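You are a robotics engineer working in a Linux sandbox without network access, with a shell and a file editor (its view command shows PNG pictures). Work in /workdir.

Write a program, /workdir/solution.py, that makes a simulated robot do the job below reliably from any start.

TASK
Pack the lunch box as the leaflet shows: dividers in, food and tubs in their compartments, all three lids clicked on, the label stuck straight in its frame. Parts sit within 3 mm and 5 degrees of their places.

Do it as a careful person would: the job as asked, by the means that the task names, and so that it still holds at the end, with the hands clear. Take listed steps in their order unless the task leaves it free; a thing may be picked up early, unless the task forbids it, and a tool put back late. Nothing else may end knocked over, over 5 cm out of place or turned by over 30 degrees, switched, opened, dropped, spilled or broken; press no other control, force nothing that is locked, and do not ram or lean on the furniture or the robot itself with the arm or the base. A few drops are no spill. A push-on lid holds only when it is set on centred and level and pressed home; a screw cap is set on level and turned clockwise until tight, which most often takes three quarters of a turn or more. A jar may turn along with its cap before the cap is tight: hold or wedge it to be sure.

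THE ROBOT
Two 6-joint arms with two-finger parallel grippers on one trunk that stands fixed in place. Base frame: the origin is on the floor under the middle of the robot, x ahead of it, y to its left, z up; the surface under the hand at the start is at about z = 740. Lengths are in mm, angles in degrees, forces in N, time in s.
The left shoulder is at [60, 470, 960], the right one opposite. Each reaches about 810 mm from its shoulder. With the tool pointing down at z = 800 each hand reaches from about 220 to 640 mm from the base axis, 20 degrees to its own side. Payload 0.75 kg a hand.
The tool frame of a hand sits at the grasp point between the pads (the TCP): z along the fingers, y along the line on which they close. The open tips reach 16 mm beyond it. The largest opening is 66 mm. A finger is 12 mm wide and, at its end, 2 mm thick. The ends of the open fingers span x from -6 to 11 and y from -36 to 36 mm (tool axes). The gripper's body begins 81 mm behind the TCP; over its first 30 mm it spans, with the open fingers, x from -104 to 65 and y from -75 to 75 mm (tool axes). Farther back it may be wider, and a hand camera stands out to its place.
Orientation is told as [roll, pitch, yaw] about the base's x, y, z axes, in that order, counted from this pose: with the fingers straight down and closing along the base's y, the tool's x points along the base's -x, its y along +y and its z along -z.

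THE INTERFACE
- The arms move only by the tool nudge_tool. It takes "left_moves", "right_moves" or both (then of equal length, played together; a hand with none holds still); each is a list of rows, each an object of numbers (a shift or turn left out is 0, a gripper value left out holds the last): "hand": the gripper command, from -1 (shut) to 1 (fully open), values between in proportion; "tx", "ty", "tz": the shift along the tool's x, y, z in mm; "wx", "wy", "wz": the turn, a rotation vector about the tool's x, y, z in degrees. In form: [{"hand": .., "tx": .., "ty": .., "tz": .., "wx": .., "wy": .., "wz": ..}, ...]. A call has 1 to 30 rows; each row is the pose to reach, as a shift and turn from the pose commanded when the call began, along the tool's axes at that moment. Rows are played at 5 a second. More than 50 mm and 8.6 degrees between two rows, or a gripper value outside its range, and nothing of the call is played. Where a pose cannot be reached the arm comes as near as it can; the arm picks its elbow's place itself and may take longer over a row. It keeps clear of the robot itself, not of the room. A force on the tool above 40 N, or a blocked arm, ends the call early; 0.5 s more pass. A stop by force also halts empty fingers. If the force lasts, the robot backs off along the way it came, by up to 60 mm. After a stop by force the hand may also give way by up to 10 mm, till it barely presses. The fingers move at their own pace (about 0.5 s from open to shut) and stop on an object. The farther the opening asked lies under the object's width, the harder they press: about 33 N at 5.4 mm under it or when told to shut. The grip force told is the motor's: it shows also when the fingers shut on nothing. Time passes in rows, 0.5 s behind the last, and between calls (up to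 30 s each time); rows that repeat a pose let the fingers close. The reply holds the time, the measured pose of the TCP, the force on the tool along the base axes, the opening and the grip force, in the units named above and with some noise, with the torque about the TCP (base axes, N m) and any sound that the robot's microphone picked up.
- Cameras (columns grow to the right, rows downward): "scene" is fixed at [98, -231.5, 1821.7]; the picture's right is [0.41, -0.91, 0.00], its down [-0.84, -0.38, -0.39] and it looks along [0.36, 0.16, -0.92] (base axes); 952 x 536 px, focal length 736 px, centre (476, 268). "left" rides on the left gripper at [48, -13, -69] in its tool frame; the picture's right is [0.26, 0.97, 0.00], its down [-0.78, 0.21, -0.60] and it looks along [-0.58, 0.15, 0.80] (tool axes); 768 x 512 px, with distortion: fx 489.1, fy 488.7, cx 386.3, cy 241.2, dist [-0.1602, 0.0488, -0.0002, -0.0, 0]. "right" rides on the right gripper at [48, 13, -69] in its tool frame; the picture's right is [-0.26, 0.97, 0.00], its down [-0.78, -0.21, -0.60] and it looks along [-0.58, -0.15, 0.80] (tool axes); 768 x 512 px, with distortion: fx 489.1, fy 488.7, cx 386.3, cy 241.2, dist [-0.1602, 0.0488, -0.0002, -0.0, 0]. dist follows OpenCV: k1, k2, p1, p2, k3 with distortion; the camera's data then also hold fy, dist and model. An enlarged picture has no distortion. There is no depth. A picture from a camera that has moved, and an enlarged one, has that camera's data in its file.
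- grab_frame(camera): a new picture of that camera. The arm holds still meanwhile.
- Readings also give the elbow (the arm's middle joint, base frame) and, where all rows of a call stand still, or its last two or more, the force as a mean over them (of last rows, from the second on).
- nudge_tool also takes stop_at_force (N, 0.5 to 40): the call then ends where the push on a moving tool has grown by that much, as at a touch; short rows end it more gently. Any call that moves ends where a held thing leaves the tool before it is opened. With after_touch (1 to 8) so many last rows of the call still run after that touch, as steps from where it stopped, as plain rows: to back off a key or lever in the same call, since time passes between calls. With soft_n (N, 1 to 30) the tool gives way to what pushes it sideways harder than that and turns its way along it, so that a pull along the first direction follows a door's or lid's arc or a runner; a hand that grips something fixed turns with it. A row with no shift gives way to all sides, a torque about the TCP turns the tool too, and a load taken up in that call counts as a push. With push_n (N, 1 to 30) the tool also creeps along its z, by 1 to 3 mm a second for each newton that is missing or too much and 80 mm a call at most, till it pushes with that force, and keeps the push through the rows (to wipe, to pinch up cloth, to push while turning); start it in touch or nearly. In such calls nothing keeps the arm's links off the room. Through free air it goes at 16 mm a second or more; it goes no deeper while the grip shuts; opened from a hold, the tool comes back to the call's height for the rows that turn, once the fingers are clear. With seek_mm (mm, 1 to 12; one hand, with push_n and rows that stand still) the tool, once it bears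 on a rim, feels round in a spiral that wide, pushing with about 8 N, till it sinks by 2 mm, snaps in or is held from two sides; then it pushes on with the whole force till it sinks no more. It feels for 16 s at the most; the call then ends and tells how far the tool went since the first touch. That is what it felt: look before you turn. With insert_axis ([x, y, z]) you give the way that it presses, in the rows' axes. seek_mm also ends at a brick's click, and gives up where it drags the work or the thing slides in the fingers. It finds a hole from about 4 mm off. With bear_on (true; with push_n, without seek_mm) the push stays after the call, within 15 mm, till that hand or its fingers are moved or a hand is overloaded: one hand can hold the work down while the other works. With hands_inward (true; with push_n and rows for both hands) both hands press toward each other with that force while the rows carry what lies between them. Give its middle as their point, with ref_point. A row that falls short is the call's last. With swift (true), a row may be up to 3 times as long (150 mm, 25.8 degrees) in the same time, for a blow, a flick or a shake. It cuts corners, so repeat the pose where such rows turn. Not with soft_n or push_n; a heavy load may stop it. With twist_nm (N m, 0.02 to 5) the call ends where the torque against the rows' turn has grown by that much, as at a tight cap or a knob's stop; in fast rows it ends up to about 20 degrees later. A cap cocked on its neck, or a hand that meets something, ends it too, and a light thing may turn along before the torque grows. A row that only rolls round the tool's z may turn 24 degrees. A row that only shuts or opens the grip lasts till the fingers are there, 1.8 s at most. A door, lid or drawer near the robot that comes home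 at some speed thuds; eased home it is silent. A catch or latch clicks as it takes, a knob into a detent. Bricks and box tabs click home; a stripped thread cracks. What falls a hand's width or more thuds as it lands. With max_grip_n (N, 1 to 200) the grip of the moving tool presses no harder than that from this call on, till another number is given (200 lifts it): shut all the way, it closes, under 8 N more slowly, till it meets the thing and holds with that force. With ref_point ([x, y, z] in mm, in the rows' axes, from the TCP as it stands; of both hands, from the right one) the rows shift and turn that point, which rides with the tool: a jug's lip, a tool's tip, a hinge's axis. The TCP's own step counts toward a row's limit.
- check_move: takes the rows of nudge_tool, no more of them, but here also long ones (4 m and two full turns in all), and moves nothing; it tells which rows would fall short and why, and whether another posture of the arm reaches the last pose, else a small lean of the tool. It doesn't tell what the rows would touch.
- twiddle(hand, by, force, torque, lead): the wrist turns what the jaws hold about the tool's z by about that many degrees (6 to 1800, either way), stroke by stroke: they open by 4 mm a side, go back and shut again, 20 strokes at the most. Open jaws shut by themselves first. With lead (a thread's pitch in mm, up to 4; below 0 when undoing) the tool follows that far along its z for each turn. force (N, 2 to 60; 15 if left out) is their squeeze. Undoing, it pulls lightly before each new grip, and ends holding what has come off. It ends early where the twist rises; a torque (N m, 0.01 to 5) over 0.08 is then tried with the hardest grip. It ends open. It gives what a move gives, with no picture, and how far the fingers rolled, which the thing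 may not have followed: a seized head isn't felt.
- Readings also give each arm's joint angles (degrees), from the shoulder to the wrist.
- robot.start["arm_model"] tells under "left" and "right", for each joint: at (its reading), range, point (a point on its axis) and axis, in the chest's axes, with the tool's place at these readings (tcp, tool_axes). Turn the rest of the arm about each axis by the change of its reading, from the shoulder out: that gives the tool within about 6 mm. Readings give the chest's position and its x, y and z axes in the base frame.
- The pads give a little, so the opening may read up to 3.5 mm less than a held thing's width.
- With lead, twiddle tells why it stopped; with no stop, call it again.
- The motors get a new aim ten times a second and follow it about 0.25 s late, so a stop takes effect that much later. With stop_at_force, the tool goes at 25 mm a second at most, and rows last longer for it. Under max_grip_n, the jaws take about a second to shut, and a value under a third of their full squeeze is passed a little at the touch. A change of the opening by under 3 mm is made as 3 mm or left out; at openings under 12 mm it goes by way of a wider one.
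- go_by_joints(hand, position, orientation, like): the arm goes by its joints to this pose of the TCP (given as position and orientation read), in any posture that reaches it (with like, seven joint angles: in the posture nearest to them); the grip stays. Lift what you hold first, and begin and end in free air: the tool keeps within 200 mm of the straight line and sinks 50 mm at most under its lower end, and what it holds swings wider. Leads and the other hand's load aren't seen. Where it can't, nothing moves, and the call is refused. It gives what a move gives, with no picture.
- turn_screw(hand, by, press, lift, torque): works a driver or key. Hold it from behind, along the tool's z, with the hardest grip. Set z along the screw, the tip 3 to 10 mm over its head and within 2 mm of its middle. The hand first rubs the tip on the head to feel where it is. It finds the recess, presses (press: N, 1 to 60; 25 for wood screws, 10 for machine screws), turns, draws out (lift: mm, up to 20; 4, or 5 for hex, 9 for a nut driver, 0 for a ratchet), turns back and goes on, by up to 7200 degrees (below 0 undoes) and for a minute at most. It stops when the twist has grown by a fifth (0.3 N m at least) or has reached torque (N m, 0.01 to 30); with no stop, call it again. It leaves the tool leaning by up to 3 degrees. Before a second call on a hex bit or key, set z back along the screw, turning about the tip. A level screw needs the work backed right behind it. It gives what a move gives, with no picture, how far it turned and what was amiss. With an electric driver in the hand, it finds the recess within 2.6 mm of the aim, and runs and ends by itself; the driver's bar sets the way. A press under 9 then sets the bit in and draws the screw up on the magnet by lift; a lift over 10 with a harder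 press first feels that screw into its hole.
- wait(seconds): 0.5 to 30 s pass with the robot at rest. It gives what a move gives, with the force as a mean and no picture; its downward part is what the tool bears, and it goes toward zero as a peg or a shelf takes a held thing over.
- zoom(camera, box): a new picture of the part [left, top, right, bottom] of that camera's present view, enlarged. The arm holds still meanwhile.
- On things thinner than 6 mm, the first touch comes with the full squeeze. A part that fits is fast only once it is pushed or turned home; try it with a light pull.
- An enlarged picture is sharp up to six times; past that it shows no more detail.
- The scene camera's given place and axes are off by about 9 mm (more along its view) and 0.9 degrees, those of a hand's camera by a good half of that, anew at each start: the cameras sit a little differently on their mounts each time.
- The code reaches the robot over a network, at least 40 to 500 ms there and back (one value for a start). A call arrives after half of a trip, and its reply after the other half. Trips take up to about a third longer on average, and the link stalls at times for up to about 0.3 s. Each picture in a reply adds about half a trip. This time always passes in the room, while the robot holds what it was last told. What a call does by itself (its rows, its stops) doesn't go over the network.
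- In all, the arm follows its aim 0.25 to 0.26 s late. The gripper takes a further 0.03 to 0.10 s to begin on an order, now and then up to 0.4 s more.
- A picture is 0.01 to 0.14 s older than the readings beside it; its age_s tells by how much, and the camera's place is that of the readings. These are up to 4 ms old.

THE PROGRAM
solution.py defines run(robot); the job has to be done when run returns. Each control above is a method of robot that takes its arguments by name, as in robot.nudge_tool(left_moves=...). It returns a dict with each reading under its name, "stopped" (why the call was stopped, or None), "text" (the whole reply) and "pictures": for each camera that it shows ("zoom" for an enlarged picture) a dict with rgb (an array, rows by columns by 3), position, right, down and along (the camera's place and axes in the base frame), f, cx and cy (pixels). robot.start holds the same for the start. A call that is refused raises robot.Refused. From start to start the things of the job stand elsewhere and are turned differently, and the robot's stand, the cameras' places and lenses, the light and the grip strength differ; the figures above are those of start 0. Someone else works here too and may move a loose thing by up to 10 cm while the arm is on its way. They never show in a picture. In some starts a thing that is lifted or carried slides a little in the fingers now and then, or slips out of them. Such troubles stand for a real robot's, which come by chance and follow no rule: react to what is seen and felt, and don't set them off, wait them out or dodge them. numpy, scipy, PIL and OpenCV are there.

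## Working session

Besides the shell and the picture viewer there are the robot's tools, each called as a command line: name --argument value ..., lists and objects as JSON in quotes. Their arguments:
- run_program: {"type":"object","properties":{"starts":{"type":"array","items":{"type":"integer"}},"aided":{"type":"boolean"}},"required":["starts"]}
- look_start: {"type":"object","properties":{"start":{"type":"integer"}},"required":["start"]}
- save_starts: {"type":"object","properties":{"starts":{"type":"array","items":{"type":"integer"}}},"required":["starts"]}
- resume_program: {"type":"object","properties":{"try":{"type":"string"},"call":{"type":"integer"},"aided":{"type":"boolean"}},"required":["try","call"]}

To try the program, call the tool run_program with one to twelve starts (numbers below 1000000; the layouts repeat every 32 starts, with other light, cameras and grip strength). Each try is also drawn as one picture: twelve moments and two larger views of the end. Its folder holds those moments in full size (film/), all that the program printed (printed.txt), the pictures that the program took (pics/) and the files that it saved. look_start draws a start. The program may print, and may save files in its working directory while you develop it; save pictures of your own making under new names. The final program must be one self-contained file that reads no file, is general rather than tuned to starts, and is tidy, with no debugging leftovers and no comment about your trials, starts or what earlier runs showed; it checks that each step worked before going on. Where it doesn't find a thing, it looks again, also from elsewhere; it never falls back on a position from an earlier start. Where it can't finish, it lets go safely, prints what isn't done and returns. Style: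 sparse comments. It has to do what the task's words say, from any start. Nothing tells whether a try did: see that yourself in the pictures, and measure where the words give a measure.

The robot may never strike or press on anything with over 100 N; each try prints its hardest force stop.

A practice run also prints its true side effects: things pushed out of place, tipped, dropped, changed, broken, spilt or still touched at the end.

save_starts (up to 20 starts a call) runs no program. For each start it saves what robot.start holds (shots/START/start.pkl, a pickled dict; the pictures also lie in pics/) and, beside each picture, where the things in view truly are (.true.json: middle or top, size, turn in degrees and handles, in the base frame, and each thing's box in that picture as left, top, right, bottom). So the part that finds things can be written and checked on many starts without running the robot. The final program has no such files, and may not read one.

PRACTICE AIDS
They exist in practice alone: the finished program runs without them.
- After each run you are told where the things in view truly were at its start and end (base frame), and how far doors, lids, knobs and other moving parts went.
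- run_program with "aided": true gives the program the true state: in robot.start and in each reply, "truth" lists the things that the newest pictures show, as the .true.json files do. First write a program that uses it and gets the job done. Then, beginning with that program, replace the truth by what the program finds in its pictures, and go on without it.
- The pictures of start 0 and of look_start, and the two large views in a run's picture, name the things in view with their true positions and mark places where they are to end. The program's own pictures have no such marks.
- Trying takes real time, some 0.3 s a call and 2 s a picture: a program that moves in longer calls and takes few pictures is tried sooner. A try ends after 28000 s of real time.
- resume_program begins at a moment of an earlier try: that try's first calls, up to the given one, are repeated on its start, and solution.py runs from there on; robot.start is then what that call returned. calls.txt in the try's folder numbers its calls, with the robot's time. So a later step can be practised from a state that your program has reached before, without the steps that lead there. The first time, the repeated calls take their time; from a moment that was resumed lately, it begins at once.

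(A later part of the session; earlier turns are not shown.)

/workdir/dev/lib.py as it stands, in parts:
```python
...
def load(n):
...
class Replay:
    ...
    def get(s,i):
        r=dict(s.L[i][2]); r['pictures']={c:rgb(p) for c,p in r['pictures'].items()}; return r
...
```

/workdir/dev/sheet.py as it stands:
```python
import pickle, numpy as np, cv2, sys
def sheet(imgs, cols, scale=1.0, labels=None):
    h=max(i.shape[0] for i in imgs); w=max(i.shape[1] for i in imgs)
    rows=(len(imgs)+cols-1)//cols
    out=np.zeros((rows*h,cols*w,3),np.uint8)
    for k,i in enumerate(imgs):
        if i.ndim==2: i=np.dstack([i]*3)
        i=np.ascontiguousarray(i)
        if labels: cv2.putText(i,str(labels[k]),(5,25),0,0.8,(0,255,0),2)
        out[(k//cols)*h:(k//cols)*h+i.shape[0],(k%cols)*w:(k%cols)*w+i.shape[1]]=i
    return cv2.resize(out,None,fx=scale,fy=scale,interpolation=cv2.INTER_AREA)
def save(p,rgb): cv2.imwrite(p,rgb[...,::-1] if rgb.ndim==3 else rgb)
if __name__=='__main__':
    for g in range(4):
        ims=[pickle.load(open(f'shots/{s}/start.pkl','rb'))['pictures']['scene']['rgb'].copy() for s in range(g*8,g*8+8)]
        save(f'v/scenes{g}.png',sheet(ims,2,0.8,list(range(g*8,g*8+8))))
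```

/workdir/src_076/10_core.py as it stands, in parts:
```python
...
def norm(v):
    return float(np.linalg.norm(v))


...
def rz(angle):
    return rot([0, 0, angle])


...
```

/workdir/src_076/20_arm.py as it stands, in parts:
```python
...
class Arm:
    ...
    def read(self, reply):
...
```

```bash
cd /workdir && cat src/40_things.py
```

```text
# ---------------------------------------------------------------- things

FLOOR = 4.0
TRAY = np.array([144.0, 84.5, 12.0])
HANDLES = (-78, 78)
LYING = np.array([6.0, 6.0, 0.01, 0.01, 0.01, 8.0])


def block(xs, ys, zs):
    return np.array(list(itertools.product(xs, ys, zs)), float)


def turned(*rings):
    return np.vstack([circle(radius, z, 48)[0] for radius, z in rings])


def lump(a, b, height, power, upright):
    """A superellipsoid."""
    ring = circle(1, 0, 48)[0]
    ring = ring / (np.abs(ring) ** power).sum(1, keepdims=True) ** (1 / power) * [a, b, 0]
    return np.vstack([ring * (1 - abs(t) ** upright) ** (1 / upright) + UP * (1 + t) * height / 2
                      for t in np.sin(np.linspace(-1.45, 1.45, 13))])


def silhouette(hull, eye, step):
    """The outline of a convex body, seen from a place."""
    middle = hull.mean(0)
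    rays = unit(hull - eye)
    sight = unit(rays.mean(0))
    side = unit(np.cross(sight, [0.3, 0.9, 0.1]))
    flat = rays @ np.array([side, np.cross(sight, side)]).T * (norm(middle - eye) / np.maximum(rays @ sight, 0.1))[:, None]
    order = cv2.convexHull(np.float32(flat), returnPoints=False).ravel()
    order = np.r_[order, order[0]]
    way = np.r_[0, np.cumsum(np.linalg.norm(np.diff(flat[order], axis=0), axis=1))]
    marks = np.arange(step / 2, way[-1], step)
    points = np.column_stack([np.interp(marks, way, hull[order, k]) for k in range(3)])
    along = unit(np.diff(hull[order], axis=0))[np.searchsorted(way, marks) - 1]
    outward = unit(np.cross(along, points - eye))
    outward *= np.sign(((points - middle) * outward).sum(1))[:, None]
    return np.stack([points, outward, np.cross(unit(points - eye), outward)])


class Kind:
    """A convex shape that stands on its origin and is gripped across its y.

    colour: red against the table's brightness, green over red and blue over red, then how far each of these and its
    mottling may stray. channels: the mix of colours in which it is brighter than its ground, by at least contrast.
    marks: edges to use in place of its silhouette. rough: how far its true outline strays, in mm. sharp: the share of
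    its outline that has to lie on edges. hold: the height of the grip. width: the opening that the fingers read on it.
    """

    def __init__(self, name, hull, colour=None, channels=(0, 0, -1), contrast=0.2, marks=None, rough=1.0,
                 sharp=None, round=False, squeeze=200.0, hold=14.0, width=2.0):
        self.name, self.hull, self.colour, self.channels, self.contrast = name, hull, colour, channels, contrast
        self.marks, self.rough, self.round, self.squeeze, self.hold = marks, rough, round, squeeze, hold
        self.half, self.height = np.ptp(hull[:, :2], axis=0) / 2, hull[:, 2].max()
        self.corner = 0.0 if len(hull) == 8 else self.half[1] * (1.0 if round else 0.6)
        self.level = self.height / 2 if marks is None else marks[0, 0, 2]
        self.boxed, self.width, self.sharp = self, width, sharp or 0.3 + 0.3 / rough ** 2

    def outline(self, pose, eye):
        """In the thing's own axes."""
        if self.marks is not None:
            return self.marks
        return silhouette(self.hull, pose.inv()(eye), 1.0 + self.half[0] / 60)

    def image(self, rgb, brightness):
        return rgb @ np.float32(self.channels) / np.float32(brightness * self.contrast)

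    def traced(self, view, pose):
        """The pose nearby at which the outline lies on the picture's edges, or None."""
        pose, fitting, visible = fit_pose(self, pose, [view], reach=2.5)
        dbg("      traced", self.name, pose.p, "%.1f fit %.2f vis %.2f like %.2f" % (pose.yaw, fitting, visible, self.likeness(view, pose)), truth_of("", pose.p))
        needed = 0.8 if self is BIG_LID and pose.p[2] < TABLE + 10 else self.sharp
        return pose if fitting > needed and visible > 0.2 else None

    def likeness(self, view, pose):
        """How well the colour at a pose suits this kind, from 0 to 1."""
        ring = circle(1, 0, 16)[0] * np.r_[self.half, 0]
        points = pose(np.vstack([ring * part for part in (0.5, 0.6, 0.7)]) + UP * 0.85 * self.height)
        uv = view.project(points[view.shows(points)])
        if self.colour is None or len(uv) < 8:
            return float(self.colour is None)
        colours = np.array([view.sample(view.rgb[..., k], uv) for k in range(3)]) + 3
        r, g, b = np.median(colours, 1)
        mottle = np.divide(*np.percentile(colours.sum(0), (85, 15)))
        miss = np.log(np.array([r / view.brightness, g / r, b / r, mottle]) / (*self.colour[0], 1)) / self.colour[1]
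        return float(np.exp(-0.5 * miss @ miss))


class Divider(Kind):
    """Known by its bright top face and its ends."""

    def __init__(self, name, length):
        a = length / 2
        super().__init__(name, block((-a, a), (-1.5, 1.5), (0, 40)), ((0.75, 0.36, 0.23), (0.6, 0.35, 0.6, 9)), (1, -1, 0),
                         0.1, rectangle(a, 1.5, 40, 0.7, 2.5), hold=23)

    def outline(self, pose, eye):
        sides = silhouette(self.hull, pose.inv()(eye), 1.5)
        return joined([self.marks, sides[:, (np.abs(sides[0, :, 0]) > self.half[0] - 0.01) & (sides[0, :, 2] > 5)]])

    def slid(self, view, pose, reach):
        """Its long edges fit anywhere along it. Returns the shift at which its ends fit too, how well, and the gain."""
        fits = [fit_pose(self, pose * Pose([x, 0, 0]), [view], [2, 1.5, 0.01, 0.01, 0.01, 0.7], 2.5)
                for x in sorted(range(-reach, reach + 1, 4), key=abs)]
        best, fitting, _ = max(fits, key=lambda fit: fit[1] - 0.002 * norm(fit[0].p - pose.p))
        return Pose([pose.inv()(best.p)[0], 0, 0]), fitting, fitting - fits[0][1]

    def traced(self, view, pose):
        pose = super().traced(view, pose)
        shift, fitting, _ = self.slid(view, pose, 32) if pose else (None, 0, 0)
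        return super().traced(view, pose * shift) if fitting > 0.8 else None


class Crumbed(Kind):
    """Known by how vivid it is, which its shadow doesn't change."""

    def image(self, rgb, brightness):
        return vividness(rgb, 2, brightness) / 0.25

    def foot(self, view, pose):
        """Where a round one's foot points if it has tumbled, else None. The foot alone is free of crumbs."""
        middle, scale = pose(UP * self.height / 2), view.pixels_per_mm(pose.p)
        body = np.float32(cv2.erode(np.uint8(self.image(view.rgb, view.brightness) > 1.6) * ~view.hidden, np.ones((5, 5))))

        def blurred(image, mm):
            return cv2.GaussianBlur(image * body, (0, 0), mm * scale) / (cv2.GaussianBlur(body, (0, 0), mm * scale) + 1e-3)

        level = np.log(view.rgb[..., :2].sum(2) + 20)
        grain = blurred(np.abs(blurred(level, 0.25) - blurred(level, 0.6)), 1.2)
        ways = unit(np.array([heading(137.5 * k) * np.sqrt(1 - z * z) + UP * z for k, z in enumerate(np.linspace(-1, 1, 1500))]))
        facing = ways @ unit(view.pose.p - middle)
        uv = view.project(middle + self.half[0] * ways)
        shown = (facing > 0.1) & (view.sample(body, uv, 0) > 0.99)
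        if shown.sum() < 150:
            return None
        grain = view.sample(grain, uv[shown])
        smooth = np.clip(2 - 5 * grain / np.percentile(grain, 90), -1, 1) * facing[shown] ** 0.5
        scores = (ways @ ways[shown].T > 0.55) @ smooth / shown.sum()
        dbg("      foot", ways[scores.argmax()], "%.3f" % scores.max(), shown.sum())
        return ways[scores.argmax()] if scores.max() > 0.008 else None


class Glazed(Kind):
    """Known from above by its upper half, since the lower one mirrors the ground."""

    def outline(self, pose, eye):
        eye = pose.inv()(eye)
        return silhouette(self.hull[self.hull[:, 2] > 0.51 * self.height * (unit(eye)[2] > 0.82)], eye, 1.5)


class ClearLid(Kind):
    """Its edges are bright or dark by what they mirror, so only their direction counts."""

    def outline(self, pose, eye):
        return joined([self.marks, silhouette(self.hull * 0.965, pose.inv()(eye), 1.5)])

    def traced(self, view, pose):
        down, across = np.gradient(cv2.GaussianBlur(self.image(view.rgb, view.brightness), (0, 0), 1.5))
        lines = np.dstack([down ** 2 - across ** 2, -2 * down * across]) / (down ** 2 + across ** 2 + 0.015)[..., None]
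        lines = cv2.GaussianBlur(lines, (0, 0), 1.2) * ~view.hidden[..., None]
        points, _, along = placed(pose, self.outline(pose, view.pose.p))
        u, v = unit(view.project(points + along) - view.project(points)).T
        steps = np.arange(-12, 12.1, 0.75)
        shifts = block(steps, steps, range(-3, 4))
        met = cv2.remap(lines, np.float32(view.project(points + shifts[:, None])), None, cv2.INTER_LINEAR)
        scores = (met * np.column_stack([u * u - v * v, 2 * u * v])).sum(2).mean(1)
        shift = shifts[scores.argmax()]
        dbg("      traced", shift, "%.2f of %.2f" % (scores.max(), view.shows(points + shift).mean()))
        return pose.shifted(shift * [1, 1, 0]) if scores.max() > 0.48 * max(0.4, view.shows(points + shift).mean()) else None


class Lidded(Kind):
    """A clear lid over the box, known by being cooler in colour than all round it."""

    def __init__(self, name, hull, hold):
        super().__init__(name, hull, rough=1.3, round=True, squeeze=12.0, hold=hold, width=55.2)
        self.level = self.height - 5.5

    def outline(self, pose, eye):
        return silhouette(self.hull[self.hull[:, 2] >= self.height - 11] * [0.96, 0.96, 1], pose.inv()(eye), 1.5)

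    def image(self, rgb, brightness):
        return -vividness(rgb, 2, brightness) / 0.05


class OpenBox(Kind):
    def outline(self, pose, eye):
        return rim_lines(pose.inv()(eye))


class Band(Kind):
    """The label's red band, without its lettering."""

    def image(self, rgb, brightness):
        return cv2.morphologyEx(vividness(rgb, 1, brightness), cv2.MORPH_CLOSE, np.ones((9, 9))).clip(0.15) / 0.25


def vividness(rgb, channel, brightness):
    return (rgb[..., 0] - rgb[..., channel]) / (rgb[..., 0] + rgb[..., channel] + np.float32(0.1 * brightness))


LONG = Divider("long divider", 239)
SHORT = Divider("short divider", 170)
CROQUETTE = Crumbed("croquette", lump(34, 26.2, 28.5, 2.5, 2.8) + [0.6, -1.1, 0], ((1.25, 0.56, 0.2), (0.4, 0.25, 0.6, 2)),
                    rough=3, squeeze=4.0, width=43.2)
RIB = Glazed("rib", lump(31.1, 19.4, 29, 4.7, 3.9) + [0.2, 0.2, 0], ((0.52, 0.5, 0.46), (0.5, 0.4, 0.5, 3)),
             rough=2, squeeze=4.0, width=36.0)
BITE = Crumbed("chicken bite", lump(17.9, 17.9, 27, 2, 2.7), ((0.9, 0.48, 0.22), (0.4, 0.25, 0.6, 2)),
               rough=3, round=True, squeeze=4.0, width=31.8)
ROLL = Kind("rice roll", turned((18.5, 0), (18.5, 22)), ((1.5, 1, 1), (0.3, 0.1, 0.12, 1.5)), (0, 0, 1),
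            marks=circle(17.7, 22, 80), round=True, squeeze=4.0, hold=15, width=32.5)
RADISH = Kind("radish tub", turned((22, 0), (25, 30)), ((1.48, 1.01, 0.84), (0.3, 0.1, 0.22, 0.5)), (0, 1, -1), 0.08,
              circle(24.8, 30, 100), sharp=0.5, round=True, squeeze=8.0, hold=22, width=47.5)
SAUCE = Kind("sauce tub", RADISH.hull, ((0.64, 0.36, 0.28), (0.5, 0.35, 0.5, 1)), (1, -0.5, -0.5), 0.1,
             RADISH.marks, round=True, squeeze=8.0, hold=22, width=47.5)
TUB_LID = ClearLid("tub lid", turned((29, 0), (29, 11)), ((1.03, 1, 1), (0.25, 0.06, 0.08, 0.2)), (0.33, 0.34, 0.33), 0.03,
                   circle(25.7, 10.5, 100), rough=1.3, round=True, squeeze=12.0, hold=7, width=55.2)
TUB_LID.boxed = Lidded("tub lid", TUB_LID.hull, TUB_LID.hold)
CAPPED_TUB = Lidded("closed tub", turned((22, 0), (29, 24), (29, 35)), 31)
BIG_LID = Kind("big lid", block((-127, 127), (-92.5, 92.5), (0, 12)), None, (0, 0.3, 0.7), 0.12, frame_marks(32.3, 42.3, 12),
               hold=22.5, width=13.1)
LABEL = Kind("label", block((-25, 25), (-35, 35), (0, 0.2)), ((1.65, 1, 1), (0.35, 0.12, 0.15, 9)), (1, 0, 0),
             marks=rectangle(25, 35, 0, 1.5, 1.5), sharp=0.8)
BAND = Band("band", block((-25, 25), (-8.55, 8.55), (0, 0.2)), marks=rectangle(25, 8.55, 0, 1, 1))
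CLOSED_BOX = Kind("box", block((-127, 127), (-92.5, 92.5), (0, 53.5)), None, BIG_LID.channels, BIG_LID.contrast,
                  frame_marks(32.3, 42.3, 53.5))
LUNCH_BOX = OpenBox("box", block((-123, 123), (-88.5, 88.5), (0, 50)), None, (0.33, 0.34, 0.33), 0.12, RIM_LINE)


class Thing:
    """Its place is in the box's axes; so is its seat, once it lies in the box."""

    def __init__(self, kind, x=0.0, y=0.0, z=FLOOR, yaw=0.0):
        self.kind, self.place = kind, standing(x, y, z, yaw)
        self.box = self.seat = self.last = self.foot = None
        self.tries = self.placings = self.dips = self.falls = self.limit = 0
        self.balks = []

    @property
    def pose(self):
        return self.box.pose * self.seat if self.box else self.seat

    @property
    def slotted(self):
        return bool(self.box) and isinstance(self.kind, Divider)

    @property
    def look(self):
        return self.kind.boxed if self.box else self.kind

    def put(self, pose, box=None):
        self.box, self.seat = box, box.pose.inv() * pose if box else pose

    def lose(self, where=None):
        self.last = self.pose if where is None else Pose(where, (self.pose or self.last).R)
        self.put(None)

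    def dislike(self, arm, q):
        """What speaks against a posture in which it has already failed to go into the box."""
        return sum(15 for other, joints in self.balks if other is arm and np.abs(q - joints).max() < 25)

    def shown(self, view):
        """The share of its outline that a view shows."""
        return view.shows(self.pose(self.look.outline(self.pose, view.pose.p)[0])).mean()

    def miss(self):
        """How far it lies from its place, in mm and in degrees."""
        if not self.box:
            return np.inf, np.inf
        shift, turn = norm((self.seat.p - self.place.p)[:2]), abs(wrap(self.seat.yaw - self.place.yaw, 180))
        if self.foot is not None:
            return shift, 90
        return (0, 0) if self.slotted and shift < 2.8 and turn < 1 else (shift, turn * (not self.kind.round))


def search(view, kind, centre, half, floor, yaw=0.0, turn=90.0, expected=False):
    """Likely poses of a thing that stands within a rectangle of the table, each with a score of at most 1.

    Where the thing is expected, its colour counts for less and nearness to the middle for a little.
    """
    step, found, eye = 1.5, [], view.pose.p
    half = np.broadcast_to(half, 2)
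    counts = np.ceil(half / 90).astype(int)
    tile = half / counts
    reach = int(norm(kind.half) / step) + 16
    yaws = [0] if kind.round else yaw + np.linspace(-turn, turn, 2 * int(turn * kind.half.max() / kind.rough / 130) + 3)
    image = kind.image(view.rgb, view.brightness)
    # Squaring a direction makes it the same as its opposite.
    power = 2 if isinstance(kind, ClearLid) else 1
    for index in itertools.product(*map(range, counts)):
        middle = np.r_[centre[:2] - half + (2 * np.array(index) + 1) * tile, floor + kind.level]
        top, seen, grid = view.flat(image, middle[:2], tile + reach * step, middle[2], step)
        seen = np.float32(cv2.erode(seen.view(np.uint8), np.ones((3, 3))))
        if not seen.any():
            continue
        blur = max(0.8, 0.6 * kind.rough)
        slope = np.dstack(np.gradient(cv2.GaussianBlur(top, (0, 0), blur))) @ np.complex64([1, 1j])
        slope = (slope / (np.abs(slope) + 0.2 / blur)) ** power * seen
        best, best_yaw = np.zeros(top.shape), np.zeros(top.shape)
        for angle in yaws:
            pose = standing(*middle[:2], floor, angle)
            outline = placed(pose, kind.outline(pose, eye))
            # At this coarse step a thin bright line looks wider than it is.
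            outline[0] += 0.6 * outline[1]
            points, beside, ahead = (eye + (p - eye) * (middle[2] - eye[2]) / (p[:, 2:] - eye[2])
                                     for p in (outline[0], outline[0] + outline[1], outline[0] + outline[2]))
            outward = np.cross(unit(ahead - points), UP)
            inward = (outward @ [1, 1j, 0] * np.sign(((points - beside) * outward).sum(1))) ** power
            ends = np.abs(outline[1] @ pose.R[:, 0]) > 0.5
            weight = (1 + ends * len(ends) / max(1, ends.sum()) * isinstance(kind, Divider))
            kernel = np.zeros((3, 2 * reach + 1, 2 * reach + 1), np.float32)
            cells = tuple(np.clip(np.round((points - middle)[:, :2] / step).astype(int) + reach, 0, 2 * reach).T)
            for layer, values in zip(kernel, (inward.real, inward.imag, 1)):
                np.add.at(layer, cells, values * weight / weight.sum())
            score = cv2.filter2D(slope.real.copy(), -1, kernel[0]) + cv2.filter2D(slope.imag.copy(), -1, kernel[1])
            score /= np.sqrt(np.maximum(cv2.filter2D(seen, -1, kernel[2]), 0.2))
            best_yaw[score > best] = angle
            best = np.maximum(best, score)
        best -= 0.05 * expected * (((grid - middle)[..., :2] / tile) ** 2).sum(-1)
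        peaks = (best == cv2.dilate(best, np.ones((7, 7)))) & (best > 0.15)
        for i, j in np.argwhere(peaks[reach:-reach, reach:-reach]) + reach:
            pose = standing(*grid[i, j, :2], floor, best_yaw[i, j])
            found.append((best[i, j] * max(0.35 * expected, kind.likeness(view, pose)) ** 0.5, pose))
    return sorted(found, key=lambda entry: -entry[0])


def fit_pose(kind, pose, views, sigma=LYING, reach=5.0, pivot=None):
    """Lays a thing's outline on the pictures; sigma is in the axes of the pivot, or else the thing's own.

    Returns the pose, the share of the outline in sight that lies on an edge, and the share in sight.
    """
    pivot = pivot or pose
    rest = pivot.inv() * pose

    def moved(x):
        return pivot * Pose(x[:3], rot(x[3:6])) * rest

    def grown(outline, x):
        return placed(moved(x), np.stack([outline[0] + x[6] * outline[1], outline[1], outline[2]]))

    scale = max(view.pixels_per_mm(pose.p) for view in views)
    images = [cv2.GaussianBlur(kind.image(view.rgb, view.brightness), (0, 0), max(0.5, 0.2 * kind.rough * scale))
              for view in views]
    sigma = np.r_[sigma[:3], np.multiply(sigma[3:], 0.001 if kind.round else 1), 0.1 * kind.rough]
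    x, least = np.zeros(7), 0.3 / max(1.0, 0.25 * kind.rough * scale)
    for mm in (reach, max(reach / 2, kind.rough), kind.rough, kind.rough):
        outlines = [kind.outline(moved(x), view.pose.p) for view in views]
        parts = [(view, image, least, lambda y, outline=outline: grown(outline, y))
                 for view, image, outline in zip(views, images, outlines)]
        x, _, hits, in_sight = fit_edges(parts, sigma, [max(2.0, round(mm * scale))], x, max(0.6, 0.6 * (kind.rough - 1) * scale))
    dbg('      fit', kind.name, x, hits, in_sight) if globals().get('VERBOSE') else 0
    return moved(x), hits / max(in_sight, 10), in_sight / sum(outline.shape[1] for outline in outlines)
```

```bash
cd /workdir && cat dev/lib.py | head -60; cat > dev/shift.py <<'EOF'
exec(open('/workdir/dev/lib.py').read())
names=('long divider','short divider','small croquette','glazed rib','chicken bite','rice roll slice','radish tub','sauce tub')
for r in sys.argv[1:]:
  for d in sorted(glob.glob('/workdir/runs/%03d_*'%int(r))):
    n=os.path.basename(d); seq=[]
    for c,_,rep in load(n):
        T=rep.get('truth')
        if T and rep['pictures']:
            ins=[t for t in T if t['name'] in names]; b=[t for t in T if 'cream' in t['name']]
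            if len(ins)==12 and b and all(norm(np.array(t['centre'][:2])-b[0]['centre'][:2])<125 and t['centre'][2]<766 for t in ins):
                seq.append((c,np.array([t['centre'][:2] for t in ins+b],float),[t['name'].split()[-1] for t in ins]+['box']))
    if not seq: print(n,'none'); continue
    def rel(A,B):
        a,b=A-A.mean(0),B-B.mean(0); ang=np.arctan2((a[:,0]*b[:,1]-a[:,1]*b[:,0]).sum(),(a*b).sum())
        return b-a@rz(np.degrees(ang))[:2,:2].T,np.degrees(ang),B.mean(0)-A.mean(0)
    k=[i for i,s in enumerate(seq)][-1]
    # last state before the box first moved after all were in
    A=seq[len(seq)//3][1]; res,ang,sh=rel(A,seq[-1][1])
    print(n,seq[len(seq)//3][0],'moved %.1f %.1f'%(norm(sh),ang),'rms %.2f'%np.sqrt((res**2).mean()),'box',res[-1].round(1),[(nm,e.round(1).tolist()) for nm,e in zip(seq[-1][2],res) if norm(e)>1.2])
EOF
python3 dev/shift.py 76 75
```

```text
import sys, glob, pickle, os, json
sys.path.insert(0,'/workdir/dev')
exec(''.join(open(f).read() for f in sorted(glob.glob('/workdir/src/*.py'))), globals())
from sheet import sheet, save
np.set_printoptions(precision=2, suppress=True, linewidth=200)
def start(s): return pickle.load(open(f'/workdir/shots/{s}/start.pkl','rb'))
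def truth(s):
    seen={}
    for c in ('scene','left','right'):
        for t in json.load(open(f'/workdir/shots/{s}/pics/000_{c}.true.json'))['things']: seen[(t['name'],tuple(t['centre']))]=t
    return list(seen.values())
def rundir(n):
    return sorted(glob.glob(f'/workdir/runs/{int(n):03d}_*'))[0] if str(n).isdigit() else sorted(glob.glob(f'/workdir/runs/{n}*'))[0]
def load(n):
    d=rundir(n); f=open(d+'/log.pkl','rb'); L=[]
    while True:
        try: L.append(pickle.load(f))
        except EOFError: break
    files=sorted(glob.glob(d+'/pics/*.png'),key=lambda s:int(os.path.basename(s).split('_')[0])); by={}
    for x in files: by.setdefault(x.split('_')[-1][:-4],[]).append(x)
    for name,kw,r in L:
        for c,p in r['pictures'].items(): p['file']=by[c].pop(0)
    return L
def rgb(p):
    p=dict(p); p['rgb']=cv2.imread(p['file'])[...,::-1].copy(); return p
class Done(BaseException): pass
class Replay:
    class Refused(Exception): pass
    def __init__(s,n):
        s.L=load(n); s.n=0; s.start=s.get(0)
    def get(s,i):
        r=dict(s.L[i][2]); r['pictures']={c:rgb(p) for c,p in r['pictures'].items()}; return r
    def __getattr__(s,name):
        def call(**kw):
            s.n+=1
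            if s.n>=len(s.L) or s.L[s.n][0]!=name: raise Done(f'diverged at {s.n} {name}')
            return s.get(s.n)
        return call
class Still:
    def __init__(s,st): s.start=st
def draw(view,P,col=(0,255,0),im=None,r=1):
    im=np.clip(view.rgb,0,255).astype(np.uint8) if im is None else im
    for u in view.project(np.reshape(P,(-1,3))):
        if np.abs(u).max()<5000: cv2.circle(im,tuple(np.round(u*16).astype(int).tolist()),int(16*r),col,-1,cv2.LINE_AA,4)
    return im

def true_scene(s):
    st=start(s); p=st['pictures']['scene']; v=View(p,told_pose(p))
    ts=[t for t in json.load(open(f'/workdir/shots/{s}/pics/000_scene.true.json'))['things'] if 'box' in t and max(t['size'])<75]
    X=np.array([t['centre'] for t in ts]); uv=np.array([[(t['box'][0]+t['box'][2])/2,(t['box'][1]+t['box'][3])/2] for t in ts])
    x=solve(lambda y:(v.project(X,v.pose.nudged(y))-uv).ravel()/0.6,np.zeros(6),[9,9,12,1,1,1],scale=2.0,rounds=8)[0]
    return v.pose.nudged(x)

def dbg(*a): print(*a)
def checkpoint(s): pass
def truth_of(*a): return ''
def pic(n,call):
    f=glob.glob(rundir(n)+'/pics/%03d_*.png'%call)[0]; p=json.load(open(f[:-3]+'json')) if os.path.exists(f[:-3]+'json') else {}
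    return f
def views(n):
076_start115 grab_frame moved 2.2 -0.4 rms 0.35 box [ 0.1 -0.1] []
076_start161 grab_frame moved 0.7 -0.1 rms 0.48 box [-0.4  0.4] []
076_start170 grab_frame moved 15.6 1.4 rms 0.33 box [-0.   0.3] []
076_start171 zoom moved 0.4 -0.3 rms 0.46 box [ 0.7 -0.3] []
076_start172 grab_frame moved 2.2 -0.3 rms 0.43 box [ 0.2 -0.3] []
076_start173 grab_frame moved 4.4 1.0 rms 0.48 box [-0.1  0.2] []
076_start174 zoom moved 2.3 -0.2 rms 0.46 box [-0.1  0.3] []
076_start175 grab_frame moved 2.2 0.0 rms 0.57 box [ 0.5 -0.4] [('tub', [-1.6, -0.4])]
076_start176 grab_frame moved 1.0 0.2 rms 0.50 box [0.4 0.3] []
076_start177 zoom moved 0.4 -0.2 rms 0.69 box [ 0.3 -0.3] [('tub', [1.3, 2.5])]
076_start203 zoom moved 0.2 -0.2 rms 0.41 box [-0.8 -0.1] [('tub', [-1.5, -0.2])]
076_start296 grab_frame moved 1.0 0.0 rms 0.90 box [-0.5  0.2] [('tub', [1.4, 3.2]), ('tub', [1.4, 0.1])]
075_start158 zoom moved 3.0 0.0 rms 0.39 box [0.2 0.8] []
075_start159 zoom moved 1.7 0.1 rms 0.78 box [ 0.6 -0.4] [('divider', [-1.4, -0.4]), ('tub', [2.5, 1.7])]
075_start160 zoom moved 0.3 -0.2 rms 0.47 box [0.3 0.1] []
075_start161 grab_frame moved 25.5 3.3 rms 2.61 box [ 1.3 -1.2] [('divider', [1.3, -1.2]), ('divider', [0.7, -2.4]), ('divider', [-1.0, -2.0]), ('croquette', [-1.5, 2.7]), ('rib', [-1.2, 3.3]), ('slice', [1.3, -6.3]), ('slice', [4.4, -3.9]), ('bite', [-0.9, 4.6]), ('bite', [-2.0, 2.7]), ('bite', [-2.7, 2.7]), ('tub', [1.6, -1.7]), ('tub', [-1.2, 2.7]), ('box', [1.3, -1.2])]
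075_start162 zoom moved 2.6 -0.2 rms 0.39 box [0.3 0.2] []
075_start163 zoom moved 1.3 0.1 rms 0.49 box [0.7 0.2] [('tub', [-0.4, -1.8])]
075_start164 grab_frame moved 0.3 -0.0 rms 0.41 box [0.2 0.3] []
075_start165 zoom moved 0.2 -0.1 rms 0.34 box [0.1 0.1] []
075_start166 zoom moved 1.6 0.2 rms 0.38 box [0.  0.2] []
075_start167 grab_frame moved 1.4 -0.2 rms 0.35 box [ 1. -0.] []
075_start168 zoom moved 2.0 0.2 rms 0.54 box [-0.4  0.4] [('divider', [-0.4, -1.7])]
075_start169 zoom moved 1.1 -0.1 rms 0.41 box [-0.2 -0.2] []
```

```bash
cd /workdir && cat src/10_core.py src/20_arm.py
```

```text
"""Packs the lunch box: dividers, food, tubs, three lids and the label."""
import copy
import functools
import itertools

import cv2
import numpy as np
from scipy.ndimage import gaussian_filter1d, map_coordinates, maximum_filter1d

TABLE = 740.0
UP = np.array([0.0, 0.0, 1.0])
DOWNWARD = np.diag([-1.0, 1.0, -1.0])


class Failed(Exception):
    pass


class Stuck(Failed):
    """No hand gets at a thing."""


class Mishap(Failed):
    """A step went wrong in a way that a new look and a new try may mend."""


class OutOfReach(Mishap):
    def __init__(self, arm):
        super().__init__("the %s hand can't reach its place" % arm.side)


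def unit(v):
    v = np.asarray(v, float)
    return v / (np.linalg.norm(v, axis=-1, keepdims=True) + 1e-12)


def norm(v):
    return float(np.linalg.norm(v))


def wrap(angle, period=360.0):
    return (angle + period / 2) % period - period / 2


def rot(vector):
    """Rotation matrix of a rotation vector in degrees."""
    return cv2.Rodrigues(np.radians(np.asarray(vector, float)))[0]


def rotvec(R):
    sine = np.array([R[2, 1] - R[1, 2], R[0, 2] - R[2, 0], R[1, 0] - R[0, 1]]) / 2
    angle = np.arctan2(norm(sine), (np.trace(R) - 1) / 2)
    if angle > 3.0:
        return np.degrees(cv2.Rodrigues(np.ascontiguousarray(R))[0].ravel())
    return np.degrees(angle) * unit(sine)


def rx(angle):
    return rot([angle, 0, 0])


def ry(angle):
    return rot([0, angle, 0])


def rz(angle):
    return rot([0, 0, angle])


def bearing(v):
    return float(np.degrees(np.arctan2(v[1], v[0])))


def heading(angle):
    return np.array([np.cos(np.radians(angle)), np.sin(np.radians(angle)), 0.0])


class Pose:
    def __init__(self, p=(0, 0, 0), R=np.eye(3)):
        self.p, self.R = np.array(p, float), np.array(R, float)

    def __mul__(self, other):
        return Pose(self.p + self.R @ other.p, self.R @ other.R)

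    def __call__(self, points):
        return np.asarray(points, float) @ self.R.T + self.p

    def inv(self):
        return Pose(-self.R.T @ self.p, self.R.T)

    def shifted(self, shift):
        return Pose(self.p + shift, self.R)

    def up(self, height):
        return self.shifted(UP * height)

    def nudged(self, x):
        """Shifted by x[:3] and turned about its own origin by x[3:], in the outer axes."""
        return Pose(self.p + x[:3], rot(x[3:6]) @ self.R)

    def to(self, other):
        return np.r_[other.p - self.p, rotvec(other.R @ self.R.T)]

    def toward(self, other, part):
        return self.nudged(self.to(other) * part)

    @property
    def yaw(self):
        return bearing(self.R[:, 0])

    @property
    def tilt(self):
        return float(np.degrees(np.arccos(np.clip(self.R[2, 2], -1, 1))))


def standing(x, y, z, yaw=0.0):
    return Pose([x, y, z], rz(yaw))


def solve(residual, x, sigma, mean=None, scale=None, rounds=4):
    """Gauss-Newton with a Gaussian prior and, given a scale, Cauchy weights. Returns x and the data's information."""
    x = np.array(x, float)
    mean = np.zeros(len(x)) if mean is None else mean
    prior = 1 / np.asarray(sigma, float) ** 2
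    for _ in range(rounds):
        r = residual(x)
        J = np.column_stack([(residual(x + step) - r) / 0.01 for step in 0.01 * np.eye(len(x))])
        dx = np.zeros(len(x))
        for _ in range(1 if scale is None else 4):
            w = np.ones(len(r)) if scale is None else 1 / (1 + ((r + J @ dx) / scale) ** 2)
            info = J.T @ (J * w[:, None])
            dx = -np.linalg.solve(info + np.diag(prior), J.T @ (w * r) + prior * (x - mean))
        x += dx
        if np.abs(dx).max() < 0.02:
            break
    return x, info


# ---------------------------------------------------------------- pictures

def told_pose(picture):
    u, _, vt = np.linalg.svd(np.array([picture["right"], picture["down"], picture["along"]], float).T)
    return Pose(picture["position"], u @ vt)


class View:
    """A picture with the calibrated pose of its camera."""

    def __init__(self, picture, pose, white=(1, 1, 1)):
        self.pose, self.white = pose, np.array(white, float)
        rgb = picture["rgb"].astype(np.float32) / np.float32(white)
        # A clipped channel is no darker than the others.
        self.rgb = rgb + np.clip((picture["rgb"] - np.float32(244)) / 8, 0, 1) * (rgb.max(2, keepdims=True) - rgb)
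        self.f = np.array([picture["f"], picture.get("fy", picture["f"])], float)
        self.centre = np.array([picture["cx"], picture["cy"]], float)
        self.dist = np.array(picture.get("dist", np.zeros(5)), float)
        self.size = np.array(self.rgb.shape[1::-1])
        self.grey = self.rgb.mean(2)
        self.hidden = np.zeros(self.grey.shape, bool)
        self.brightness = self.table_brightness()

    def table_brightness(self):
        rgb = self.rgb[::4, ::4].reshape(-1, 3)
        level = rgb.mean(1)
        plain = (np.ptp(rgb, axis=1) < 0.15 * level) & (level > 0.5 * np.percentile(level, 85))
        return float(np.percentile(level[plain], 40)) if plain.sum() > 50 else float(np.percentile(level, 70))

    def hide(self, points, margin=3):
        """Marks what a convex body covers."""
        ahead = (points - self.pose.p) @ self.pose.R[:, 2] > 5
        if ahead.sum() > 2:
            hull = cv2.convexHull(np.int32(np.clip(np.round(self.project(points[ahead])), -9000, 9000)))
            cv2.fillConvexPoly(self.hidden.view(np.uint8), hull, 1)
            cv2.polylines(self.hidden.view(np.uint8), [hull], True, 1, int(2 * margin) + 1)

    def warp(self, r2):
        return 1 + r2 * (self.dist[0] + r2 * (self.dist[1] + r2 * self.dist[4]))

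    def project(self, points, pose=None):
        pose = pose or self.pose
        local = (np.asarray(points, float) - pose.p) @ pose.R
        xy = local[..., :2] / np.maximum(local[..., 2:], 1.0)
        return xy * self.warp(np.minimum((xy ** 2).sum(-1, keepdims=True), 2.0)) * self.f + self.centre

    def rays(self, uv):
        seen = xy = (np.asarray(uv, float) - self.centre) / self.f
        for _ in range(10):
            xy = seen / self.warp((xy ** 2).sum(-1, keepdims=True))
        return unit(np.concatenate([xy, np.ones_like(xy[..., :1])], -1) @ self.pose.R.T)

    def on_level(self, uv, z):
        rays = self.rays(uv)
        return self.pose.p + rays * (z - self.pose.p[2]) / np.minimum(rays[..., 2:], -0.05)

    def sample(self, image, uv, outside=np.nan):
        return map_coordinates(image, [uv[..., 1], uv[..., 0]], order=1, cval=outside)

    def shows(self, points, margin=3):
        uv = self.project(points)
        inside = ((uv >= margin) & (uv < self.size - 1 - margin)).all(-1)
        col, row = np.moveaxis(np.clip(np.round(uv), 0, self.size - 1).astype(int), -1, 0)
        return inside & ~self.hidden[row, col]

    def pixels_per_mm(self, point):
        return self.f[0] / max((point - self.pose.p) @ self.pose.R[:, 2], 20.0)

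    def ridges(self, width, point, rest=0.0):
        """A copy that shows what is brighter than its ground and, near a point, narrower than this, and a share of the rest."""
        view, size = copy.copy(self), 2 * int(width * self.pixels_per_mm(point) / 2) + 1
        smooth = cv2.GaussianBlur(self.rgb, (0, 0), 0.8) + 10
        ground = cv2.morphologyEx(smooth, cv2.MORPH_OPEN, cv2.getStructuringElement(cv2.MORPH_ELLIPSE, (size, size)))
        view.rgb, view.brightness = np.log(smooth / ground) + rest * np.log(ground), 0.3
        view.grey = view.rgb.mean(2)
        return view

    def flat(self, image, centre, half, z, step):
        """The image as seen from above on the level z; rows run along x, columns along y."""
        xs, ys = (c + np.arange(-h, h + step / 2, step) for c, h in zip(centre, np.broadcast_to(half, 2)))
        grid = np.stack(np.broadcast_arrays(xs[:, None], ys[None], z), -1)
        blur = step * self.pixels_per_mm(grid[len(xs) // 2, len(ys) // 2]) / 2.5
        if blur > 0.6:
            image = cv2.GaussianBlur(image, (0, 0), blur)
        top = cv2.remap(image, self.project(grid).astype(np.float32), None, cv2.INTER_LINEAR,
                        borderMode=cv2.BORDER_REPLICATE)
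        return top, self.shows(grid, 1), grid

    def edges(self, image, outline, reach, least, pose=None):
        """Where the image falls, going outward, within reach pixels of each point of an outline."""
        points, outward, along = outline
        uv = self.project(points, pose)
        tangent = unit(self.project(points + 0.3 * along, pose) - uv)
        normal = tangent[:, ::-1] * [1, -1]
        normal *= np.where(((self.project(points + 0.3 * outward, pose) - uv) * normal).sum(1) < 0, -1, 1)[:, None]
        offsets = np.arange(-reach - 3, reach + 3.01, 0.5)
        line = uv[:, None] + offsets[None, :, None] * normal[:, None]
        profile = self.sample(image, line)
        unseen = np.isnan(profile) | (self.sample(self.hidden.view(np.uint8), line, 1) > 0)
        fall = -2 * gaussian_filter1d(np.nan_to_num(profile), 1.5, axis=1, order=1)
        unseen = maximum_filter1d(unseen, 11, axis=1)
        fall[unseen] = 0
        peak = (fall > np.roll(fall, 1, 1)) & (fall >= np.roll(fall, -1, 1)) & (np.abs(offsets) <= reach)
        best = np.clip((fall * peak * (1 - 0.5 * (offsets / (reach + 1)) ** 2)).argmax(1), 1, len(offsets) - 2)
        k = np.arange(len(best))
        a, b, c = fall[k, best - 1], fall[k, best], fall[k, best + 1]
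        found = peak[k, best] & (b > least) & (a > 0) & (c > 0)
        offset = offsets[best] + np.clip(0.25 * (a - c) / np.minimum(a - 2 * b + c, -1e-9), -0.5, 0.5)
        return found, uv + offset[:, None] * normal, normal, ~unseen[:, len(offsets) // 2]


def segment(start, end, outward, step):
    start, end = np.array(start, float), np.array(end, float)
    n = max(2, int(norm(end - start) / step) + 1)
    return np.stack([np.linspace(start, end, n), np.tile(outward, (n, 1)), np.tile(unit(end - start), (n, 1))])


def joined(parts):
    return np.concatenate(list(parts), 1)


def rectangle(a, b, z, corner, step):
    return joined([segment([corner - a, s * b, z], [a - corner, s * b, z], [0, s, 0], step) for s in (1, -1)]
                  + [segment([s * a, corner - b, z], [s * a, b - corner, z], [s, 0, 0], step) for s in (1, -1)])


def frame_marks(a, b, z, corner=2, step=2):
    """Both edges of a bright line round a rectangle."""
    inner = rectangle(a - 2.4, b - 2.4, z, corner, step)
    inner[1] *= -1
    return joined([rectangle(a, b, z, corner, step), inner])


def circle(radius, z, n=60):
    outward = np.array([heading(a) for a in np.arange(n) * 360 / n])
    return np.stack([outward * radius + UP * z, outward, np.cross(UP, outward)])


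def placed(pose, outline):
    return np.stack([pose(outline[0]), outline[1] @ pose.R.T, outline[2] @ pose.R.T])


def fit_edges(parts, sigma, reaches, x=None, slack=0.6):
    """Fits parameters so that outlines meet the edges in pictures.

    Each part is (view, image, least step, outline as a function of the parameters). Returns the parameters,
    their information, how many points lie on an edge and how many are in sight.
    """
    x = np.zeros(len(sigma)) if x is None else x
    info, hits, in_sight = np.zeros((len(x), len(x))), 0, 0
    for reach in reaches:
        marks = [view.edges(image, outline(x), reach, least) for view, image, least, outline in parts]
        scale = max(slack, reach / 5)

        def residual(y):
            return np.concatenate([((part[0].project(part[3](y)[0][ok]) - uv[ok]) * normal[ok]).sum(1)
                                   for part, (ok, uv, normal, _) in zip(parts, marks)]) / scale

        in_sight = sum(int(mark[3].sum()) for mark in marks)
        if sum(mark[0].sum() for mark in marks) < 4:
            return x, 0 * info, 0, in_sight
        x, info = solve(residual, x, sigma, scale=1.0, rounds=2)
        hits = int((np.abs(residual(x)) < 2).sum())
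    return x, info, hits, in_sight


# ---------------------------------------------------------------- arms

JOINTS = [0, 1, 3, 4, 5, 6]
# Half the play that friction leaves between a joint and its command, in degrees.
PLAY = np.array([0.27, 0.7, 0.48, 0.08, 0.18, 0.38])
# The share of it that a joint has to be led by while the others move too.
LEAD = np.array([0.9, 1.0, 0.72, 1.0, 1.0, 1.0])
# The joints' stiffness in N m a degree.
STIFFNESS = np.array([0.75, 4.6, 4.0, 0.4, 0.65, 0.3])
# Where an arm may wait, swung outward: drawn in, or with the elbow out too.
RESTS = np.array([[swing, -25.0, 113, 0, 92, 0] for swing in range(-15, -116, -10)]
                 + [[swing, 15.0, 85, 0, 80, 0] for swing in range(-55, -116, -10)])
OPENING = 66.0


class Arm:
    """One arm. Poses are true ones unless called told; joint angles are as read."""

    def __init__(self, robot, side):
        self.robot, self.side = robot, side
        model = robot.start["arm_model"][side]
        points = np.array(model["point"], float)
        self.sense = 1 if model["axis"][0][2] > 0 else -1
        self.shoulder = points[1] + np.round(robot.start["chest position"])
        self.upper, self.fore = norm(points[3] - points[1]), norm(points[5] - points[3])
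        self.hand = norm(model["tcp"] - points[5])
        elbow = points[3] - points[1]
        self.crook = np.degrees(np.arctan2(elbow @ heading(self.sense * model["at"][0]), elbow[2])) - model["at"][1]
        self.limits = np.array(model["range"], float)[JOINTS]
        self.offset = self.calibrated = np.zeros(6)
        self.base = Pose()
        self.snaps = 0
        self.read(robot.start)
        self.command = self.sent = self.q.copy()
        self.told_mount = self.told(self.q).inv() * told_pose(robot.start["pictures"][side])
        self.mount = self.told_mount
        self.play = PLAY.copy()
        self.white = np.ones(3)
        self.gap = OPENING

    def told(self, q):
        swing = rz(self.sense * q[0])
        fore = swing @ ry(q[1] + q[2])
        R = fore @ rz(self.sense * q[3]) @ ry(q[4]) @ rz(self.sense * q[5])
        upper = swing @ ry(q[1] + self.crook)
        return Pose(self.shoulder + self.upper * upper[:, 2] + self.fore * fore[:, 2] + self.hand * R[:, 2], R)

    def told_joints(self, pose, near):
        """The joint angles nearest to near, and by how far the wrist stays inside the arm's reach."""
        wrist = pose.p - self.hand * pose.R[:, 2] - self.shoulder
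        span = norm(wrist)
        spare = self.upper + self.fore - span
        span = np.clip(span, 50, self.upper + self.fore - 0.01)
        lift = np.degrees(np.arccos((self.upper ** 2 + span ** 2 - self.fore ** 2) / (2 * self.upper * span)))
        bend = np.degrees(np.arccos((span ** 2 - self.upper ** 2 - self.fore ** 2) / (2 * self.upper * self.fore)))
        swing = bearing(wrist)
        shoulder = np.degrees(np.arctan2(norm(wrist[:2]), wrist[2])) - lift - self.crook
        elbow = bend + self.crook
        M = (rz(swing) @ ry(shoulder + elbow)).T @ pose.R
        options = []
        for s in (1, -1):
            roll = bearing(s * M[:2, 2])
            pitch = s * np.degrees(np.arccos(np.clip(M[2, 2], -1, 1)))
            spin = bearing(((rz(roll) @ ry(pitch)).T @ M)[:, 0])
            options.append(np.array([self.sense * swing, shoulder, elbow, self.sense * roll, pitch, self.sense * spin]))
        return min(options, key=lambda q: abs(wrap(q[3] - near[3]))), spare

    def forward(self, q):
        return self.base * self.told(q + self.offset)

    def apart(self, first, second):
        return norm(self.forward(first).p - self.forward(second).p)

    def joints(self, pose, near=None, spare=8.0, margin=4.0):
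        """Joint angles for a pose, or None where it is out of reach."""
        q, left = self.told_joints(self.base.inv() * pose, np.zeros(6) if near is None else near)
        q = q - self.offset
        inside = (q > self.limits[:, 0] + margin) & (q < self.limits[:, 1] - margin)
        return q if left >= spare and inside.all() else None

    def read(self, reply):
        roll, pitch, yaw = reply[self.side + "_orientation"]
        pose = Pose(reply[self.side + "_position"], rz(yaw) @ ry(pitch) @ rx(roll) @ DOWNWARD)
        angles = np.array(reply[self.side + "_joint angles"], float)[JOINTS]
        self.q = self.told_joints(pose, angles)[0] if abs(angles[4]) > 8 else angles
        self.width = reply[self.side + "_width"]
        self.force = np.array(reply[self.side + "_ft_force"], float)
        self.snaps += "snap" in str(reply.get("heard"))
        self.reply = reply

    @property
    def pose(self):
        return self.forward(self.q)

    def play_at(self, q):
        """The shoulder's friction grows with its load."""
        wrist = self.upper * np.sin(np.radians(q[1] + self.crook)) + self.fore * np.sin(np.radians(q[1] + q[2]))
        return self.play * [1, 0.2 + 0.8 * abs(wrist) / 450, 1, 1, 1, 1]

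    def send(self, commands, gap=None, **options):
        """Plays joint commands as rows. Returns whether all were played."""
        if gap is not None:
            self.gap = gap
        steps, last = [], self.command
        for command in commands:
            change = self.told(last).to(self.told(command))
            n = int(max(norm(change[:3]) / 45, norm(change[3:]) / 8)) + 1
            steps += [last + (command - last) * k / n for k in range(1, n + 1)]
            last = command
        over = next((k for k, q in enumerate(steps) if q[4] * self.command[4] < 0), None)
        if over is None:
            return self.play_rows(steps, gap, options)
        bent = [k for k, q in enumerate(steps) if abs(q[4]) > 8]
        before = max([k for k in bent if k < over], default=-1)
        after = min([k for k in bent if k >= over], default=len(steps) - 1)
        return (self.play_rows(steps[:before + 1], gap, options) and self.flip_wrist(steps[before + 1:after + 1])
                and self.send(steps[after + 1:], gap, **options))

    def flip_wrist(self, steps):
        """Passes the stretched wrist, where rows don't say which way it shall bend."""
        q, pose = steps[-1], self.told(steps[-1])
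        M = pose.R @ DOWNWARD
        angles = np.degrees([np.arctan2(M[2, 1], M[2, 2]), -np.arcsin(M[2, 0]), np.arctan2(M[1, 0], M[0, 0])])
        try:
            self.read(self.robot.go_by_joints(hand=self.side, position=pose.p.tolist(), orientation=angles.tolist(),
                                              like=np.insert(q, 2, 0.0).tolist()))
        except self.robot.Refused:
            self.play_rows(steps, None, {})
        done = not self.reply["stopped"] and np.abs(self.q - q).max() < 20
        self.command = q.copy() if done else self.q.copy()
        return done

    def play_rows(self, steps, gap, options):
        for first in range(0, len(steps), 30):
            base, rows = self.told(self.command).inv(), []
            for command in steps[first:first + 30]:
                step = base * self.told(command)
                row = dict(zip(("tx", "ty", "tz", "wx", "wy", "wz"), map(float, np.r_[step.p, rotvec(step.R)])))
                rows.append(row if gap is None else dict(row, hand=float(np.clip(2 * gap / OPENING - 1, -1, 1))))
            reply = self.robot.nudge_tool(**{self.side + "_moves": rows}, **options)
            self.read(reply)
            if reply["stopped"] or "out of reach" in reply["text"]:
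                self.command = self.q.copy()
                return False
            self.command = self.sent = steps[first:first + 30][-1].copy()
        return True

    def track(self, path, gap=None, free=True, **options):
        """Follows joint angles, leading each joint by its play. In free air the lead is checked against the readings."""
        lead, last, commands = self.command - self.q, self.q, []
        lead = np.clip(lead, -self.play_at(last), self.play_at(last))
        for q in path:
            lead = lead + (np.sign(q - last) * LEAD * self.play_at(q) - lead) * np.minimum(1, np.abs(q - last) / 0.06)
            commands.append(q + lead)
            last = q
        start = self.q
        done = self.send(commands, gap, **options)
        if done and free:
            play, lag = self.play_at(self.q), self.command - self.q
            sliding = (np.abs(self.q - start) > 0.1) & (np.abs(lead) > 0.9 * LEAD * play)
            self.command = self.q + np.where(sliding, (lag + lead) / 2, np.clip(lag, -1.2 * play, 1.2 * play))
        return done

    def line(self, goal, speed=120.0, near=None):
        """Joint angles along a straight line, from here or from the posture near, easing in and out."""
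        path, near = [], self.q if near is None else near
        start = self.forward(near)
        change = start.to(goal)
        for part in eased(max(norm(change[:3]) / speed, norm(change[3:]) / (speed / 4))):
            near = self.joints(start.nudged(change * part), near, 0.5 if part > 0.999 else -3.0, 0.0)
            if near is None:
                raise OutOfReach(self)
            path.append(near)
        return path

    def go(self, *goals, speed=120.0, gap=None, **options):
        path = []
        for goal in goals:
            path += self.line(goal, speed, path[-1] if path else None)
        return self.track(path, gap, **options)

    def arc(self, start, end, tuck, lift):
        """Joint angles along a way by the joints. Midway the arm is drawn in by a share and lifted by some degrees."""
        def postures(parts):
            q, bow = start + np.outer(parts, end - start), np.sin(np.pi * parts).clip(0)[:, None]
            change = tuck * bow * (RESTS[0] - q)[:, 1:3] - bow ** 0.6 * [lift, 0]
            return np.clip(q + change @ [[0, 1, 0, 0, -1, 0], [0, 0, 1, 0, -1, 0]], *self.limits.T)

        parts = (1 - np.cos(np.linspace(0, np.pi, 21))) / 2
        marks = postures(parts)
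        shifts = np.linalg.norm(np.diff([self.forward(q).p for q in marks], axis=0), axis=1)
        times = np.cumsum([0, *np.maximum(shifts / 220, np.abs(np.diff(marks, axis=0)).max(1) / 38)])
        return list(postures(np.interp(eased(max(times[-1], lift / 8)) * times[-1], times, parts)))

    def settle(self, goal, within=0.8, point=(0, 0, 0), height=1.2, turn=0.8, patience=10):
        """Corrects in free air until a point of the tool is where the goal has it; the demands ease with each try.

        Joints that have arrived are left in the middle of their play, where they keep still.
        """
        target = self.joints(goal, self.q, 0.5, 0.0)
        if target is None:
            raise OutOfReach(self)
        stuck = np.zeros(6)
        for k in range(patience + 9):
            start, play, at = self.q, self.play_at(self.q), self.pose(point)
            error, slack = goal(point) - at, 1 + 0.07 * k + 0.2 * max(0, k - patience)
            if max(norm(error[:2]) / within, abs(error[2]) / height, norm(self.pose.to(goal)[3:]) / turn) <= slack:
                return
            J = np.column_stack([(self.forward(start + step)(point) - at) / 0.01 for step in 0.01 * np.eye(6)])
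            miss = target - start
            miss[3:] *= np.abs(miss[3:]) > 0.6 * turn
            rest = error - J @ miss
            miss[:3] += np.linalg.solve(J[:, :3].T @ J[:, :3] + 2 * np.eye(3), J[:, :3].T @ rest)
            effect = np.linalg.norm(J * np.array([1 / within, 1 / within, 1 / height])[:, None], axis=0)
            sense = np.sign(miss) * (np.abs(miss) * np.maximum(effect, 1 / turn) > 0.4)
            lead = np.maximum(sense * (self.command - start) + 0.25 * play * (stuck == sense), 0.6 * play)
            if not self.send([start + 0.8 * miss * np.abs(sense) + sense * np.minimum(lead, 2.2 * play)]):
                raise Mishap("the %s hand was stopped" % self.side)
            stuck = sense * (sense * (self.q - start) < 0.3 * np.abs(miss))

    def rest(self, goal, within, point, height, turn, patience):
        """Settles and lets the joints go slack, unless that keeps moving the tool off again."""
        for attempt in range(4):
            self.settle(goal, within, point, height, turn, patience)
            before = self.pose(point)
            if attempt < 3:
                self.relax()
            error = goal(point) - self.pose(point)
            if norm(self.pose(point) - before) < 1 or max(norm(error[:2]) / within, abs(error[2]) / height) < 1.5:
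                return

    def pressing(self, q, point, force):
        """The command under which a point of the tool, held up in the posture q, pushes straight down with this force."""
        lever = np.array([self.forward(q)(point)[2] - self.forward(q + step)(point)[2] for step in 0.01 * np.eye(6)])
        lever = np.degrees(lever / 0.01) / 1000
        return q + force * lever / STIFFNESS + self.play_at(q) * np.clip(lever / 0.03, -1, 1)

    def feel_play(self):
        """Measures the joints' play by moving them to and fro."""
        home, lags = self.command.copy(), []
        for sense in (1, -1, 1):
            goal = home + sense * 2.0 * np.array([1, -1, 1, 1, -1, 1])
            self.send([self.command + (goal - self.command) * part for part in np.linspace(0.1, 1, 10)])
            lags.append(self.command - self.q)
        first = (lags[0] + lags[2]) / 2
        felt = np.abs(first - lags[1]) / 2 / (self.play_at(self.q) / self.play)
        self.play = np.clip((felt + PLAY) / 2, 0.6 * PLAY, 1.3 * PLAY)
        self.command = self.command - (first + lags[1]) / 2

    def set_gap(self, gap, force=200.0, slack=True):
        """Opens or shuts the fingers. Unless its joints go slack first, the arm creeps on toward its command."""
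        if slack:
            self.relax()
        self.send([self.command], gap, max_grip_n=force)
        return self.width

    def relax(self):
        self.send([self.q.copy()])

    def picture(self):
        picture = self.robot.grab_frame(camera=self.side)["pictures"][self.side]
        if abs(self.q[4]) > 8:
            self.q = self.told_joints(told_pose(picture) * self.told_mount.inv(), self.q)[0]
        return picture


def eased(seconds):
    """Parts of a way, one a row, for a move that would take this long at its top speed."""
    if seconds <= 0.2:
        return np.array([1.0]) if seconds < 0.05 else np.array([0.7, 1.0])
    ramp = [0.3, 0.65] if seconds > 0.6 else [0.5]
    tail = [0.7, 0.42, 0.2, 0.07] if seconds > 0.6 else [0.5, 0.15]
    steps = np.array(ramp + [1.0] * max(0, int(np.ceil(5 * seconds - sum(ramp) - sum(tail)))) + tail)
    return np.cumsum(steps) / steps.sum()
```

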